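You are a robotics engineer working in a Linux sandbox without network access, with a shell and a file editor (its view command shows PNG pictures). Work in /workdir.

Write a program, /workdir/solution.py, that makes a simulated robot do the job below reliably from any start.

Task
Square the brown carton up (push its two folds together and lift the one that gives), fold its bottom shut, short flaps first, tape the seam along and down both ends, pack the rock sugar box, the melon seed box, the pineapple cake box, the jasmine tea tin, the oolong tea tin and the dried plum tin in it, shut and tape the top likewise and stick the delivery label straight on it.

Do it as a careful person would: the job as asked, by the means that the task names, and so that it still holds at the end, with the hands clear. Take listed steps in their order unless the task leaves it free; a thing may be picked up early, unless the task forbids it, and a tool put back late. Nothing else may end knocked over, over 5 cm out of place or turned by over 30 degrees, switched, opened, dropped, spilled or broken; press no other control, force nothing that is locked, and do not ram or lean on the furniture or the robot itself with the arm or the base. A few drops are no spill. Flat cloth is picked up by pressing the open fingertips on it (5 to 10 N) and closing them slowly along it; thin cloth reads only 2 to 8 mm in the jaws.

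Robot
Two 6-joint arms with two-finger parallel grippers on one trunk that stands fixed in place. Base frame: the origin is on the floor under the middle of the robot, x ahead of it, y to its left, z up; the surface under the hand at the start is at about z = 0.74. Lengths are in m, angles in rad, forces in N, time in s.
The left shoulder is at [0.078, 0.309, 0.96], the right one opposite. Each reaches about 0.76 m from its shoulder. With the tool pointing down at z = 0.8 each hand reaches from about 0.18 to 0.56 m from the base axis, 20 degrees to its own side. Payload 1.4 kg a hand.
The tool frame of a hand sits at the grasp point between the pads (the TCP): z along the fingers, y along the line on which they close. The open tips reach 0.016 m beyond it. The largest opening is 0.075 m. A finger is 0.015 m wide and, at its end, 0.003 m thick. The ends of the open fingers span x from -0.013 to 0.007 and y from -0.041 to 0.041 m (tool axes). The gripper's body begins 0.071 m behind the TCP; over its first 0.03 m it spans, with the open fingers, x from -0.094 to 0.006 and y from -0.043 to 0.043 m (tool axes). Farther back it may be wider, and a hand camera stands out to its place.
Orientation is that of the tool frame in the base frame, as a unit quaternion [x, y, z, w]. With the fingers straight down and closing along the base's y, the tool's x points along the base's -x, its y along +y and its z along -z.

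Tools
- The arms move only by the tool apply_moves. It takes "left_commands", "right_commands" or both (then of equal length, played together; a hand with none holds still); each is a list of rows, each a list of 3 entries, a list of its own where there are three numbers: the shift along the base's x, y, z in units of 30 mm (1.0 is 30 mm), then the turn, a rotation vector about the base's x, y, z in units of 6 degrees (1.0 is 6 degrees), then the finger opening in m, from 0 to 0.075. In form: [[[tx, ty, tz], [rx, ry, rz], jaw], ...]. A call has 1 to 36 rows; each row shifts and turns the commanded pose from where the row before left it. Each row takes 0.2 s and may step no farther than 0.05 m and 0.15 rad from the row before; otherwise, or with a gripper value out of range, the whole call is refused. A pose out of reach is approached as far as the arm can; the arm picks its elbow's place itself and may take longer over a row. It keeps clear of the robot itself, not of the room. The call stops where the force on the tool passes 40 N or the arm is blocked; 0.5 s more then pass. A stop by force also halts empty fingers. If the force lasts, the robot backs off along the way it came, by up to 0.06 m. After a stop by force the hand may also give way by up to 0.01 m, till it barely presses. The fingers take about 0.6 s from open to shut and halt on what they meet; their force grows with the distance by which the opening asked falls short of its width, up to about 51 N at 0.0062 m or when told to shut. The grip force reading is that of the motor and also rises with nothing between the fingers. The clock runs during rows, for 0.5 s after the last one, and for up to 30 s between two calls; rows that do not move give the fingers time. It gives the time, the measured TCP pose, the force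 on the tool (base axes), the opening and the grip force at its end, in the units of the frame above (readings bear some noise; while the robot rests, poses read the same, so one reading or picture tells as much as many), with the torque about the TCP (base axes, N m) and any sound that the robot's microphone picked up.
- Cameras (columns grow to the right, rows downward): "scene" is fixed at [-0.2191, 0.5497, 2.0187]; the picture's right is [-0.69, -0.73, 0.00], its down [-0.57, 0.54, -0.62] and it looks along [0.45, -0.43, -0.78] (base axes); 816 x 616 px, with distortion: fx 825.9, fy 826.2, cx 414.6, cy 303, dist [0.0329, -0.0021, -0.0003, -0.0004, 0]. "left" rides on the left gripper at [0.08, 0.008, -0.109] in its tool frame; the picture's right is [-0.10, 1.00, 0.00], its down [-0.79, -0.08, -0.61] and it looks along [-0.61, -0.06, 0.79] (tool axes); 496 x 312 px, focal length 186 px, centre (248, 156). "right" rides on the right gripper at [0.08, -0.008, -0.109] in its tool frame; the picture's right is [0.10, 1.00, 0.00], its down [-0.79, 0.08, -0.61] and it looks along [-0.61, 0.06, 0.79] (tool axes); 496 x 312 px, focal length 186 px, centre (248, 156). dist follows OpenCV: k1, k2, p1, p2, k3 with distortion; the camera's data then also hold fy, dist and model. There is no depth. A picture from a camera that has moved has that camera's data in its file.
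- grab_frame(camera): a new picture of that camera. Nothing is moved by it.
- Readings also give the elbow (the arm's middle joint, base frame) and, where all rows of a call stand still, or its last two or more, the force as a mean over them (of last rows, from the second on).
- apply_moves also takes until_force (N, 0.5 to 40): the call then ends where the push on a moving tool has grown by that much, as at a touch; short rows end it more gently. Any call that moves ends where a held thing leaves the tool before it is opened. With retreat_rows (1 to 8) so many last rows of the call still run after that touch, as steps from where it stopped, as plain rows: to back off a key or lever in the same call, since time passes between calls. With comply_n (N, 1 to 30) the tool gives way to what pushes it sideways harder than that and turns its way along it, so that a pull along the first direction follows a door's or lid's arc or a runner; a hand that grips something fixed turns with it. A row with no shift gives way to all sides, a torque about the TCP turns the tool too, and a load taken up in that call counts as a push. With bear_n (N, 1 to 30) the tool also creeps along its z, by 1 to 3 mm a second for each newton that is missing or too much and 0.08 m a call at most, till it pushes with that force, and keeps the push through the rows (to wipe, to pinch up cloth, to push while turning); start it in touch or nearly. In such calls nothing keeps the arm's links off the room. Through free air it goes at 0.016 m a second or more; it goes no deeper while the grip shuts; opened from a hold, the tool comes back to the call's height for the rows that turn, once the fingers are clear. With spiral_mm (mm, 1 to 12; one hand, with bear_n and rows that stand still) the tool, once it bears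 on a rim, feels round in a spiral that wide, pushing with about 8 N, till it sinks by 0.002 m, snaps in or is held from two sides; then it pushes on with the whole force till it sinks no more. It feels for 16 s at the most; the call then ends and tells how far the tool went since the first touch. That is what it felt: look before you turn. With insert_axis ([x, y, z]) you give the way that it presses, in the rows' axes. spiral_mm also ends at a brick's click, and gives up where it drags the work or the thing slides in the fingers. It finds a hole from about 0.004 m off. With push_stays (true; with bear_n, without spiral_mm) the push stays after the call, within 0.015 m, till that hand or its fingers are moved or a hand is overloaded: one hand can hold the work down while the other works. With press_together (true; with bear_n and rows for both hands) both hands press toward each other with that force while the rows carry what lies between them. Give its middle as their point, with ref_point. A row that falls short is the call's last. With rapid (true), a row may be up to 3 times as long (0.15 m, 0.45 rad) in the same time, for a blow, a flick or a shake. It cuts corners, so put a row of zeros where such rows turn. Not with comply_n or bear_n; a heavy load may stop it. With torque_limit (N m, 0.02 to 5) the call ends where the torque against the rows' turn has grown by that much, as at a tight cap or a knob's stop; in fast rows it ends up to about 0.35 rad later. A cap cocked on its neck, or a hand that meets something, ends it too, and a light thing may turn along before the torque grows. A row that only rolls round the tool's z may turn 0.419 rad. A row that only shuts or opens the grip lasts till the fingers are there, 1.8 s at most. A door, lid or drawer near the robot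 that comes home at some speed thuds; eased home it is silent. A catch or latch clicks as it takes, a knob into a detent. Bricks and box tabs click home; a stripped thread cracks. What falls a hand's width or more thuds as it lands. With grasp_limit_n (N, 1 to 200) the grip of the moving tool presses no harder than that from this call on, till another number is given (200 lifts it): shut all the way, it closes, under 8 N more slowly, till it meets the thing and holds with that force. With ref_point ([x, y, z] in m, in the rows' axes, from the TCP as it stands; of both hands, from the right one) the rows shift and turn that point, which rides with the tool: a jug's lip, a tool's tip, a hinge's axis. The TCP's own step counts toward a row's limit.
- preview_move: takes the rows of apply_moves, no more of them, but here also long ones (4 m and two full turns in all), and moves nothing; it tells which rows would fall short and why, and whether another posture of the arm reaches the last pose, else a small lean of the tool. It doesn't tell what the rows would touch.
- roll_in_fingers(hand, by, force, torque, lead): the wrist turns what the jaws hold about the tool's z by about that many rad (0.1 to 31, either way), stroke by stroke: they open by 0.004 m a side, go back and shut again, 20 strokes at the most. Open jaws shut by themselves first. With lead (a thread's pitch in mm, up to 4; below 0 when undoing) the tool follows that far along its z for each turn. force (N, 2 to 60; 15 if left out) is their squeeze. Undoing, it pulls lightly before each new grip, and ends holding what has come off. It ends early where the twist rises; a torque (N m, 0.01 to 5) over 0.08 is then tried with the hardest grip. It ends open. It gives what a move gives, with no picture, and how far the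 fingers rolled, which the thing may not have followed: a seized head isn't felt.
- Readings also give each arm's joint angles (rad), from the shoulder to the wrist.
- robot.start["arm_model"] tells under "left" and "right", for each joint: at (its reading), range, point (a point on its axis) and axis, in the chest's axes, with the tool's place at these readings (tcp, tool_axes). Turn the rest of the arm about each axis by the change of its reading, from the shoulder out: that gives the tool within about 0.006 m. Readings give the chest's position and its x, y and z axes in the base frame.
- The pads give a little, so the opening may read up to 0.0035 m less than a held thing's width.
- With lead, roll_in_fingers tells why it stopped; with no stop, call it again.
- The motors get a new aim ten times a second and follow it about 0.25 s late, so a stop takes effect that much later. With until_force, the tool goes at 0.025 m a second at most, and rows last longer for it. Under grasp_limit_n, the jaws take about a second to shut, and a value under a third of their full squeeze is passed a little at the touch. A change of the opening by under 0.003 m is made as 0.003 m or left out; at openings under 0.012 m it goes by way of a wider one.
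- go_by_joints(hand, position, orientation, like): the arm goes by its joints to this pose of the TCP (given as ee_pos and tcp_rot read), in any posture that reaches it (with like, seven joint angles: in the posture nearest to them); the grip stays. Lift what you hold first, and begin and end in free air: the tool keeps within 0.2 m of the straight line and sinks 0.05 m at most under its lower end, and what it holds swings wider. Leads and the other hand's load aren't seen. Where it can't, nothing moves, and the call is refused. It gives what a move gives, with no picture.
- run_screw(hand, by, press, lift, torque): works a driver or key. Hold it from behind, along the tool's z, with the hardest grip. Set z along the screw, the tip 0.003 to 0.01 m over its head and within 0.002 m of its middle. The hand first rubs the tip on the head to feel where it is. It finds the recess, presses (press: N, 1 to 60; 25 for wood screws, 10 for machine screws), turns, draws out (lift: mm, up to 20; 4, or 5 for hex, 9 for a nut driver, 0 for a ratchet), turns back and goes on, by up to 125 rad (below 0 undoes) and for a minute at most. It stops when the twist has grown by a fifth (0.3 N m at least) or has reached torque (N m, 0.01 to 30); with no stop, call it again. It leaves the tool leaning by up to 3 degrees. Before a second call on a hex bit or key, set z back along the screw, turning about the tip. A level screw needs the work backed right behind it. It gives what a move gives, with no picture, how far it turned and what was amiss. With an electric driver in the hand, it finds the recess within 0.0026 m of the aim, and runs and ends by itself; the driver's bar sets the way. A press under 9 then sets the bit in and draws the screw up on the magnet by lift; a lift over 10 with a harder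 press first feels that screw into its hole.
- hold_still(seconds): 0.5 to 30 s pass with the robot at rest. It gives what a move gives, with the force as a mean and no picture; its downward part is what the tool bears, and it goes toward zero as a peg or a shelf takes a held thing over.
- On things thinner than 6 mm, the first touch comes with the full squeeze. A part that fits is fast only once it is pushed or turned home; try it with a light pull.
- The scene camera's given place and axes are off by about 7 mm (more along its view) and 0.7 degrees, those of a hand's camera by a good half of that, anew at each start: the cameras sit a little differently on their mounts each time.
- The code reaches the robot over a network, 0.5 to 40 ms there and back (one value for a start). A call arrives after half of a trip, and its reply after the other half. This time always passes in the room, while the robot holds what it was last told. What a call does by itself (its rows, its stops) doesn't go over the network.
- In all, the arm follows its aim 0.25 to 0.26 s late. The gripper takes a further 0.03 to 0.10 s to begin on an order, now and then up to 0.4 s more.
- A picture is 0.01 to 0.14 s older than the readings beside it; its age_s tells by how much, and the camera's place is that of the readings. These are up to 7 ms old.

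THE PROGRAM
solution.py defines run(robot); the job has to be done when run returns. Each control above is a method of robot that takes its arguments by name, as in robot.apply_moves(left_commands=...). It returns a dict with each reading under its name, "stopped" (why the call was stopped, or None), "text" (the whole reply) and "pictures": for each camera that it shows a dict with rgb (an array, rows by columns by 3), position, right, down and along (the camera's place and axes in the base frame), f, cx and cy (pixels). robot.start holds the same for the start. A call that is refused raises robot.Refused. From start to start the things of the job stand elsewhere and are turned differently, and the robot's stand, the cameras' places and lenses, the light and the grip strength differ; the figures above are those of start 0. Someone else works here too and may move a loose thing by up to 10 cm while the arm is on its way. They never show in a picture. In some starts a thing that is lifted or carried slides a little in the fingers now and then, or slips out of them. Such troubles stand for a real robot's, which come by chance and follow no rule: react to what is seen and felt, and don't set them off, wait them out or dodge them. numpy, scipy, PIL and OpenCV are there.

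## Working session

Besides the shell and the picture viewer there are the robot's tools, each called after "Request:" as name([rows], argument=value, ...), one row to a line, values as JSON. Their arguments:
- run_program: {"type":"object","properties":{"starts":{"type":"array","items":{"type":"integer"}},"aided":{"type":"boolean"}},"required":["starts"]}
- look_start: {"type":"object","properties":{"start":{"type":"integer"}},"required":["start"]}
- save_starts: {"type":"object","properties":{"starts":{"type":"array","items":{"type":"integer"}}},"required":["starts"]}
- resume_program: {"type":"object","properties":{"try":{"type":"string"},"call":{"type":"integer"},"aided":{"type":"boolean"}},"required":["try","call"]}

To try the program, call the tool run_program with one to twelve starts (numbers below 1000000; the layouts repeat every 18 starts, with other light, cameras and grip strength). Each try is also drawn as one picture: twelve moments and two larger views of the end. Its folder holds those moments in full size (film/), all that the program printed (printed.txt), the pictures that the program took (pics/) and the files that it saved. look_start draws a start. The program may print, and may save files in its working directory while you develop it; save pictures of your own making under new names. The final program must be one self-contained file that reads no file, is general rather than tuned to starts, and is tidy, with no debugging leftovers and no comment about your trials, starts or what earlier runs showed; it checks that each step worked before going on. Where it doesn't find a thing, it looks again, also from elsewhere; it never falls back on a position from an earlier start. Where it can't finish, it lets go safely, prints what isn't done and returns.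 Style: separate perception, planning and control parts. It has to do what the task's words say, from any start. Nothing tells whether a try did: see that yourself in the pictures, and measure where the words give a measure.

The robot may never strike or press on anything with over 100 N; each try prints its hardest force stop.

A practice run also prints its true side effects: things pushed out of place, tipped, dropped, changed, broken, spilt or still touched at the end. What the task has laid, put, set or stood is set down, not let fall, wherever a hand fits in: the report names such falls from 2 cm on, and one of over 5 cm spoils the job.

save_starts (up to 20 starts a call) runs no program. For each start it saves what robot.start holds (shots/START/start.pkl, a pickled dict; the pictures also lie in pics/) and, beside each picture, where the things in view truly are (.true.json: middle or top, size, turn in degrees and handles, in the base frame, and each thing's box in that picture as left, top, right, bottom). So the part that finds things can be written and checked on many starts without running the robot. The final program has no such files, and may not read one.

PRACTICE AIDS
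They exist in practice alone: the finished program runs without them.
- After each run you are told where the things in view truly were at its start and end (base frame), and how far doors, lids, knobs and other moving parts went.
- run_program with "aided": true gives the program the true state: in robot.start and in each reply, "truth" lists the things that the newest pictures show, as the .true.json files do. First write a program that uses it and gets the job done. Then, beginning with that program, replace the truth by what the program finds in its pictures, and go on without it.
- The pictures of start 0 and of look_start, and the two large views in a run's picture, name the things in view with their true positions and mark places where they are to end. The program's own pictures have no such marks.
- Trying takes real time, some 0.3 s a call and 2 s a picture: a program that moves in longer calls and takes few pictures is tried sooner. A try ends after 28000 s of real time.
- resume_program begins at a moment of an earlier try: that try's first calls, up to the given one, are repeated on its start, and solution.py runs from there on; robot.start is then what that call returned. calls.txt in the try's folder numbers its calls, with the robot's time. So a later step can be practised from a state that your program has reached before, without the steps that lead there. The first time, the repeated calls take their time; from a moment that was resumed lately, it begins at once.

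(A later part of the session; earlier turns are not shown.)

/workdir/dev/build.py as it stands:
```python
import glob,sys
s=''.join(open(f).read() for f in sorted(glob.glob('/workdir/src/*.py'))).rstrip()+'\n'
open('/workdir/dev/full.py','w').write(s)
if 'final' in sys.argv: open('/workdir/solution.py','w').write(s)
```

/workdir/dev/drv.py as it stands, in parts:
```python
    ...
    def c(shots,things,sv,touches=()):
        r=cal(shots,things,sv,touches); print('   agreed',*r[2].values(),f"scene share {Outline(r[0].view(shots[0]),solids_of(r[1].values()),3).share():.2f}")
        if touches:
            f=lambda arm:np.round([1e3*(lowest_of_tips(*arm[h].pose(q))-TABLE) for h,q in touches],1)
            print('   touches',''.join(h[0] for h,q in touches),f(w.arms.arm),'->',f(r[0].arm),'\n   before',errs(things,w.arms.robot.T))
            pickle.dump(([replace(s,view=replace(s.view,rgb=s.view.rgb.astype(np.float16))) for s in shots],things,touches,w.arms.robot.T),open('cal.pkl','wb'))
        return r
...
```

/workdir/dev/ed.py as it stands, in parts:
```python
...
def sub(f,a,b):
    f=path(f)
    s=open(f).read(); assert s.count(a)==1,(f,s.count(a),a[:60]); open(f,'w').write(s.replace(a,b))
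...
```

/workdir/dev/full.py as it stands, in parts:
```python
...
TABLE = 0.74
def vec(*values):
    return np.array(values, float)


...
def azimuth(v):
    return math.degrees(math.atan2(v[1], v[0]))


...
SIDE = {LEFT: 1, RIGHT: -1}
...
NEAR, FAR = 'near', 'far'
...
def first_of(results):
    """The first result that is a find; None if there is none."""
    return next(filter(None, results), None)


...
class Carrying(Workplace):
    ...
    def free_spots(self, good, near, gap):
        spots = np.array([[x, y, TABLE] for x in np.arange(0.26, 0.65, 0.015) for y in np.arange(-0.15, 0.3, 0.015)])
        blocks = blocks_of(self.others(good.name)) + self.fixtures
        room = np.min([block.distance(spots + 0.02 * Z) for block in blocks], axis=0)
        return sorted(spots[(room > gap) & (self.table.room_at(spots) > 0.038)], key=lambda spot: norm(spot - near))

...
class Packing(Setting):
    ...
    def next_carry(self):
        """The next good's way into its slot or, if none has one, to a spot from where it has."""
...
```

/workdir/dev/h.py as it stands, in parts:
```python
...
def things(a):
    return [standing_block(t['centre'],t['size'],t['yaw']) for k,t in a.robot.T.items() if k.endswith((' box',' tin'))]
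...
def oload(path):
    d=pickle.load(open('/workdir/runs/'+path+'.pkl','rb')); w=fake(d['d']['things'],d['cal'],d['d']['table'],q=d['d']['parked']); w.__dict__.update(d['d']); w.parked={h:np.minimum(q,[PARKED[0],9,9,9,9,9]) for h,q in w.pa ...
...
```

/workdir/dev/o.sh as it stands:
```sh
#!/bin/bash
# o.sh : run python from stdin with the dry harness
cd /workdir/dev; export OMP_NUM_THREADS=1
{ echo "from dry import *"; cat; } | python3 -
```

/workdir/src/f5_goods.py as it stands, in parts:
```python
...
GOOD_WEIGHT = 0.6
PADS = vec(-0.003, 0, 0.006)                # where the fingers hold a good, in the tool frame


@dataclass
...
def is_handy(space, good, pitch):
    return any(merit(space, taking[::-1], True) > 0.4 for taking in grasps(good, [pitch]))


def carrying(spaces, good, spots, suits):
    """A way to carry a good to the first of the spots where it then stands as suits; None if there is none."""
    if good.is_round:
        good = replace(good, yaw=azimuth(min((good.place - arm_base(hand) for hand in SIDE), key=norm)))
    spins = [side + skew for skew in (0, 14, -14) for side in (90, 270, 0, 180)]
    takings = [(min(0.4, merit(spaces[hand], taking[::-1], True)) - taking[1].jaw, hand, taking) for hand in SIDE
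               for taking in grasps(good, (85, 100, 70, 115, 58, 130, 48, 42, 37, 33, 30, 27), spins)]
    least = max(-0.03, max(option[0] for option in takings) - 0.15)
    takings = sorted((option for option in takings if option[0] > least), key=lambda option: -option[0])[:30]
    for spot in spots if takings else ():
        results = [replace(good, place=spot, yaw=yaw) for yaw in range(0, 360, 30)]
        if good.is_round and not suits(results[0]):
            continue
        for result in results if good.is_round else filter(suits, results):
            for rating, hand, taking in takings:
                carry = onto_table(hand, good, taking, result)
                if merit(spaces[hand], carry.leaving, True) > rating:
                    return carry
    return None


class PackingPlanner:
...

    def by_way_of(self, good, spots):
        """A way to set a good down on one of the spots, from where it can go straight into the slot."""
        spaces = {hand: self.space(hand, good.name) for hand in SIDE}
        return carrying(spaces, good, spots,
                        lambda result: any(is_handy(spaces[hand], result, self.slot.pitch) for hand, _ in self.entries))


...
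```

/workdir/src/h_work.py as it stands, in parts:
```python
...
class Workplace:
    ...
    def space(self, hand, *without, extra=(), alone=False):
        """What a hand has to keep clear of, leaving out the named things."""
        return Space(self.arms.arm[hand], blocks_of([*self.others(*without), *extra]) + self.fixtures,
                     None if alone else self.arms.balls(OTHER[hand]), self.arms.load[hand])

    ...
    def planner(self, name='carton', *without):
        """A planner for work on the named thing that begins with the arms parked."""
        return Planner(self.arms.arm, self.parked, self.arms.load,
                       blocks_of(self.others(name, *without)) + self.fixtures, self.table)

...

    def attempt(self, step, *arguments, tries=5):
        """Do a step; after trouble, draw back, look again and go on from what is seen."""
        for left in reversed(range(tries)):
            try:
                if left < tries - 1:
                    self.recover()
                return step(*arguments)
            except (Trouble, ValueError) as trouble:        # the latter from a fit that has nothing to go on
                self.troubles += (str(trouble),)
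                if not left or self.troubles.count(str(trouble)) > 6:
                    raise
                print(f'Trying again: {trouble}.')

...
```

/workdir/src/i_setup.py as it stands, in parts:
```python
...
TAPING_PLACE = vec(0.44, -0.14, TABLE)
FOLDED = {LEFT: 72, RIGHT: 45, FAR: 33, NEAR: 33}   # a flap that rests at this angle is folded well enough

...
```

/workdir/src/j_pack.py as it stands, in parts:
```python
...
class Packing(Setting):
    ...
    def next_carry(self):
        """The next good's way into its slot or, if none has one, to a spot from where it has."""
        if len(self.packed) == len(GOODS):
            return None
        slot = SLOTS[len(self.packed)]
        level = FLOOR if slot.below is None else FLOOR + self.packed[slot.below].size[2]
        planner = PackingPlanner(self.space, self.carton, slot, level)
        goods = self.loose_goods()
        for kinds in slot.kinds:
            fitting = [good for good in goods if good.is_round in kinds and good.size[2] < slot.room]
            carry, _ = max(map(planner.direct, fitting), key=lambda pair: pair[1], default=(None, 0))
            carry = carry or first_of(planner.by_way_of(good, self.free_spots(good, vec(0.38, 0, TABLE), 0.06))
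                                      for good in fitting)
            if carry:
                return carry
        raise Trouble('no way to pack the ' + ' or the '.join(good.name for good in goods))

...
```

```bash
cd /workdir/dev; python3 - <<'E'
from ed import *
sub('i_setup.py',"RIGHT: 45, FAR","RIGHT: 37, FAR")
sub('h_work.py',"tries=5):","tries=6):")
sub('h_work.py',"count(str(trouble)) > 6","count(str(trouble)) > 7")
sub('f5_goods.py','''def carrying(spaces, good, spots, suits):
    """A way to carry a good to the first of the spots where it then stands as suits; None if there is none."""
''','''def carrying(spaces, good, spots, suits, floor=TIGHT):
    """A way to carry a good to the first of the spots where it then stands as suits; None if there is none.

    The grasp that takes it has to be rated above floor.
    """
''')
sub('f5_goods.py',"least = max(-0.03, max(","least = max(floor, max(")
sub('f5_goods.py',"carry.leaving, True) > rating:","carry.leaving, True) > max(rating, TIGHT):")
sub('f5_goods.py',"PADS = vec(-0.003, 0, 0.006)                # where the fingers hold a good, in the tool frame\n","PADS = vec(-0.003, 0, 0.006)                # where the fingers hold a good, in the tool frame\nTIGHT, TIGHTEST = -0.03, -0.3               # ratings of a grasp that just fits, and of one that may graze something\n")
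sub('f5_goods.py',"def by_way_of(self, good, spots):","def by_way_of(self, good, spots, floor):")
sub('f5_goods.py','''        spaces = {hand: self.space(hand, good.name) for hand in SIDE}
        return carrying(spaces, good, spots,
                        lambda result: any(is_handy(spaces[hand], result, self.slot.pitch) for hand, _ in self.entries))
''','''        def suits(result):
            return any(is_handy(spaces[hand], result, self.slot.pitch) for hand, _ in self.entries)

        spaces = {hand: self.space(hand, good.name) for hand in SIDE}
        return carrying(spaces, good, spots, suits, floor)
''')
sub('j_pack.py',"for kinds in slot.kinds:","for floor, kinds in itertools.product((TIGHT, TIGHTEST), slot.kinds):")
sub('j_pack.py','''            carry = carry or first_of(planner.by_way_of(good, self.free_spots(good, vec(0.38, 0, TABLE), 0.06))
''','''            carry = carry or first_of(planner.by_way_of(good, self.free_spots(good, vec(0.38, 0, TABLE), 0.06), floor)
''')
E
cd ..; awk 'length>120' src/*.py; cat dev/go.sh; sed -n 48,90p dev/drv.py; cat src/f3_tape.py | sed -n 1,150p
```

```text
#!/bin/bash
# go.sh "python args of drive"  -> writes solution.py
cd /workdir; python3 dev/build.py
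cat > solution.py <<F
import sys; sys.path.insert(0,'/workdir/dev')
from drv import *
$2
def run(robot): drive(robot,$1)
F
python3 -c "import solution"
ALL='survey square_up stand_up fold_short_flaps tape turn_over pack fold_short_flaps tape put_gun_home stick_label let_go'.split()
def where(e): return ' < '.join(f'{f.name}:{f.lineno}' for f in traceback.extract_tb(e.__traceback__)[:0:-1] if 'full' in f.filename and f.name not in ('attempt','_play','follow','_call'))
def drive(robot,steps,start=None,verbose=1,tries=1,quiet=False):
    """steps: a list, or the index in ALL to go on from. Checkpoints are named by index then."""
    import contextlib
    if start and '{s}' in start: start=start.format(s=__import__('os').getcwd().split('start')[-1])
    w=wload(robot,start) if start else Job(Rec(robot)); watch(w); instrument(w,verbose)
    todo=[(str(i),s) for i,s in enumerate(ALL)][steps:] if isinstance(steps,int) else [((s if isinstance(s,str) else s.__name__).replace(' ','_'),s) for s in steps]
    log=open('log.txt','w',buffering=1) if quiet else sys.stdout; end='DONE'; again=[]
    recover=w.recover
    def rec():
        again.append(w.arms.robot.n); print('   recover at call',w.arms.robot.n,tstate(w)); recover()
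    w.recover=rec
    with contextlib.redirect_stdout(log):
      try:
        for name,step in todo:
            t0=time.process_time()
            if isinstance(step,str): n,*a=step.split(); w.attempt(getattr(w,n),*a,tries=tries)
            else: step(w,w.arms)
            save(w,name)
            print(name,step if isinstance(step,str) else '','call',w.arms.robot.n,f'cpu {time.process_time()-t0:.0f}',errs(w.things,w.arms.robot.T) if step=='survey' else tstate(w))
      except Trouble as e: end=f'TROUBLE in {name} {e} | {where(e)} call {w.arms.robot.n}'; save(w,'trouble')
      except Exception: end=''.join(traceback.format_exc().splitlines(True)[-4:])[-500:]+f' call {w.arms.robot.n}'; save(w,'trouble')
      finally: dump(w)
      if quiet: print(end)
    print(end,'recovered at',again)
# ======================================================================================
# Planning: the tape gun
# ======================================================================================

GUN_WEIGHT, GUN_BALANCE = 4.3, vec(0.03, 0.005, 0)
GUN_BALLS = np.array([[*(GUN_ROLL + 0.026 * heading(a)), 0.03] for a in range(0, 360, 60)]
                     + [[u, -0.0185, 0, 0.016] for u in (-0.14, -0.115, -0.09)]
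                     + [[0.105, -0.02, 0, 0.029], [0.128, -0.037, 0, 0.026]])
ROLLER_RADIUS, HANDLE_WIDTH = 0.011, (0.015, 0.026)


@dataclass
class GunGrip:
    """How the right hand holds the gun: the pose of the tool in the gun's frame."""
    p: np.ndarray
    R: np.ndarray

    def load(self):
        return Load(GUN_WEIGHT, (GUN_BALANCE - self.p) @ self.R,
                    np.column_stack([(GUN_BALLS[:, :3] - self.p) @ self.R, GUN_BALLS[:, 3]]))

    def waypoint(self, p, R, **details):
        """The hand's waypoint for a pose of the gun."""
        return Waypoint(p + R @ self.p, R @ self.R, **details)

    def rolling(self, roller, onward, rise, force=NONE):
        """Waypoint for the roller's place, the level way that it goes and the handle's angle above that way."""
        head, side = -cos(rise) * onward - sin(rise) * Z, np.cross(Z, onward)
        R = np.column_stack([head, np.cross(side, head), side])
        return self.waypoint(roller - R @ GUN_ROLLER, R, force=force, point=roller)


# For taping, the hand's camera has to be on the side of the gun's head.
TAPING_GRIP = GunGrip(vec(-0.046, -0.0185, -0.008), aim(180, 100))


def taking_gun(gun):
    """Ways to grip the gun for taping; the jaws may turn it a little as they shut."""
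    for spin in (0, 6, 12):
        grasp = TAPING_GRIP.waypoint(*gun.pose(), jaw=0.06)
        after = replace(gun, yaw=gun.yaw + spin,
                        place=at_height(grasp.p + turn(Z, spin) @ (gun.place - grasp.p), TABLE))
        grasp = riding(grasp, gun, after)
        yield [reach(RIGHT, grasp.shifted(0.085 * Z)), move(RIGHT, grasp.shifted(0.012 * Z), exact=True),
               move(RIGHT, grasp, speed=0.03, exact=True),
               move(RIGHT, replace(grasp, jaw=0), rows=5, width=HANDLE_WIDTH, after=after)]


def pinch_gun(grasp, width):
    return [reach(RIGHT, grasp.shifted(0.08 * Z)), move(RIGHT, grasp, exact=True),
            move(RIGHT, replace(grasp, jaw=0), rows=8, width=width)]


def pinch_handle(gun, grasp, lean=0):
    return pinch_gun(grasp, (HANDLE_WIDTH[0], (0.035 if gun.on_edge() else HANDLE_WIDTH[1]) + abs(lean) / 2000))


def pinched_slide(gun, goal, grasp):
    """The legs that slide the pinched gun to a goal and leave it there."""
    end, lift = riding(grasp, gun, goal), (2.5 if gun.on_edge() else 1) * Z
    return [move(RIGHT, *(replace(riding(grasp, gun, g), jaw=0, force=lift) for g in between(gun, goal)),
                 speed=0.05, rows=2, exact=True, after=goal),
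            release(RIGHT, end), move(RIGHT, end.shifted(0.08 * Z))]


def nudging_gun(gun, goal):
    """Ways to slide the gun over the table by its handle. To get farther out, the hand leans over."""
    holds = ((60, -0.058), (46, -0.055), (75, -0.085), (60, -0.125),
             (90, -0.125), (105, -0.135), (125, -0.135), (140, -0.11))
    for lean, (pitch, hold), flip in itertools.product((0, 15, -15, 30, -30), holds, (0, 180)):
        R = turn(Z, gun.yaw) @ turn(X, -lean) @ aim(0, pitch, flip)
        grasp = Waypoint(gun.handle(hold) + abs(lean) / 7000 * Z, R, 0.07 if gun.on_edge() else 0.05)
        yield pinch_handle(gun, grasp, lean) + pinched_slide(gun, goal, grasp)


def in_plane(point, yaw, pitch, flip):
    """Tool frame that closes across a yaw, and otherwise points away from the right arm's base at about a pitch."""
    way = outward(RIGHT, point, pitch)[:, 2]
    return aim(yaw, math.degrees(math.atan2(-way[2], way @ heading(yaw))), flip)


def tipping_gun(gun):
    """Ways to tip the gun from its edge toward its plate, until it goes on by itself."""
    (p, R), side = gun.pose(), -np.sign(sin(gun.roll))
    foot, left = gun.place - 0.025 * side * heading(gun.yaw + 90), abs(wrap(gun.roll))
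    flat = turn(heading(gun.yaw), side * left)
    after = Gun(at_height(foot + flat @ (p - foot), TABLE), azimuth(flat @ R[:, 0]))
    for rest, hold, pitch, flip in itertools.product((35, 50), (-0.065, -0.095, -0.125), (60, 80, 40), (0, 180)):
        grasp = Waypoint(gun.handle(hold), in_plane(gun.handle(hold), gun.yaw, pitch, flip), 0.07)
        way = [grasp.turned(turn(heading(gun.yaw), side * angle), foot)
               for angle in np.linspace(0, max(left - rest, 10), 6)]
        out = way[-1].shifted(-0.06 * way[-1].R[:, 2])
        yield [*pinch_handle(gun, grasp),
               move(RIGHT, *(replace(w, jaw=0, force=Z) for w in way), speed=0.06, rows=2, after=after,
                    swept=blocks_of([after])),
               release(RIGHT, way[-1]), move(RIGHT, out, out.shifted(0.04 * Z), speed=0.04)]


def flipping_gun(gun, after):
    """Ways to turn the gun over. It is lifted by the handle's end, which pivots in the fingers, until it hangs;
    then it is swung past the upright and laid back."""
    def arc(g, hold):
        head = g.place + g.pose()[1] @ GUN_ROLLER + GUN_LEVEL * Z
        points = [head + turn(heading(g.yaw + 90), angle) @ (g.handle(hold) - head) for angle in range(0, 76, 15)]
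        return [*points, at_height(points[-1], TABLE + 0.29)]

    def waypoint(point, yaw, pitch, flip, swing=0.0):
        return Waypoint(point, turn(heading(yaw + 90), swing) @ in_plane(point, yaw, pitch, flip), 0, 2 * Z)

    rising, sinking, spin = arc(gun, -0.1), arc(after, -0.112)[::-1], wrap(after.yaw + 180 - gun.yaw)
    for by, pitch, flip in itertools.product((spin, spin - math.copysign(360, spin)), (75, 60, 90, 45), (0, 180)):
        up = [waypoint(p, gun.yaw, angle, flip) for p, angle in zip(rising, np.linspace(pitch, 72, 7))]
        way = np.linspace([*rising[-1], gun.yaw], [*sinking[0] - 0.06 * heading(after.yaw), gun.yaw + by],
                          4 + int(abs(by) / 25))
        over = [waypoint(place[:3], place[3], 72, flip) for place in way]
        down = [waypoint(p, gun.yaw + by, 72, flip, swing) for p, swing in zip(sinking, (38, 38, 34, 26, 18, 10, 5))]
        hanging = [standing_block(at_height(place[:3], TABLE), (0.15, 0.12, 0.25), place[3]) for place in way[1:]]
        first, last = (replace(w, jaw=0.05, force=NONE) for w in (up[0], down[-1]))
        yield [*pinch_handle(gun, first),
               move(RIGHT, *up, *over, *down, speed=0.07, rows=2, after=after, swept=hanging + blocks_of([after])),
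               move(RIGHT, replace(last, jaw=0), rows=3), release(RIGHT, last), move(RIGHT, last.shifted(0.08 * Z))]


def wheeling_gun(gun, goal):
    """Ways to slide the gun on its edge by the two sides of its roll."""
    point = gun.solids()[0].middle + 0.025 * Z
    for pitch, flip in itertools.product((60, 50, 75, 40), (0, 180)):
        grasp = Waypoint(point, in_plane(point, gun.yaw, pitch, flip), OPEN)
        yield pinch_gun(grasp, (0.04, 0.068)) + pinched_slide(gun, goal, grasp)


def drawing_gun(gun, goal):
    """Ways to draw the gun over the table, without turning it, by a fingertip that bears on the middle of its roll."""
    for pitch, swing in itertools.product((62, GRIPPING_PITCH), (0, 25, -25)):
        def at(g, bear=0.0, up=0.0, drag=0.0):
            point = g.solids()[0].middle + (GUN_LEVEL + up) * Z
            return replace(pressing(point, turn(Z, swing) @ outward(RIGHT, point, pitch), 0),
                           force=drag * unit(goal.place - gun.place) - bear * Z)

        yield [reach(RIGHT, at(gun, up=0.07)), move(RIGHT, at(gun, up=0.01), exact=True),
               move(RIGHT, at(gun, 9), rows=3),
               move(RIGHT, *(at(g, 9, drag=5.5) for g in between(gun, goal)), speed=0.05, rows=2, after=goal),
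               move(RIGHT, at(goal, 4), at(goal), at(goal, up=0.07), rows=3)]


def sliding_gun(planner, ways, gun, goal, enough=0.1):
    """The legs of one of the ways from gun to goal, if there is room for it; else None."""
    def room(*places):
        return min(planner.room_for(*blocks_of(places)), *(planner.table.room_at(g.place)[0] - 0.055 for g in places))
```

```bash
cd /workdir; python3 dev/build.py; timeout 400 dev/o.sh <<'E' 2>&1 | tail
import time
for dy in (0,-0.002,-0.004):
    w=oload('134_start128/5'); 
    w.things['carton']=replace(w.carton,place=vec(0.41,-0.19,TABLE)+0*Y,yaw=-12) if 0 else oload('134_start128/6').carton
    packed=oload('134_start128/6').packed
    for g in packed[:5]: w.things.pop(g.name,None)
    w.packed=packed[:5]
    g=w.things['pineapple cake box']; w.things[g.name]=replace(g,place=g.place+dy*Y)
    t=time.time()
    try: c=w.next_carry(); print(dy,c.hand,c.packs,np.round(c.result.place,3),round(azimuth(c.taking[1].R[:,2])),f'{time.time()-t:.1f}s')
    except Trouble as e: print(dy,e,f'{time.time()-t:.1f}s')
E
dev/go.sh "0,tries=6,quiet=True"
```

```text
0 right False [ 0.38 -0.    0.74] 8 0.1s
-0.002 right False [ 0.38 -0.    0.74] 8 0.1s
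-0.004 right False [ 0.38 -0.    0.74] 8 0.1s
```

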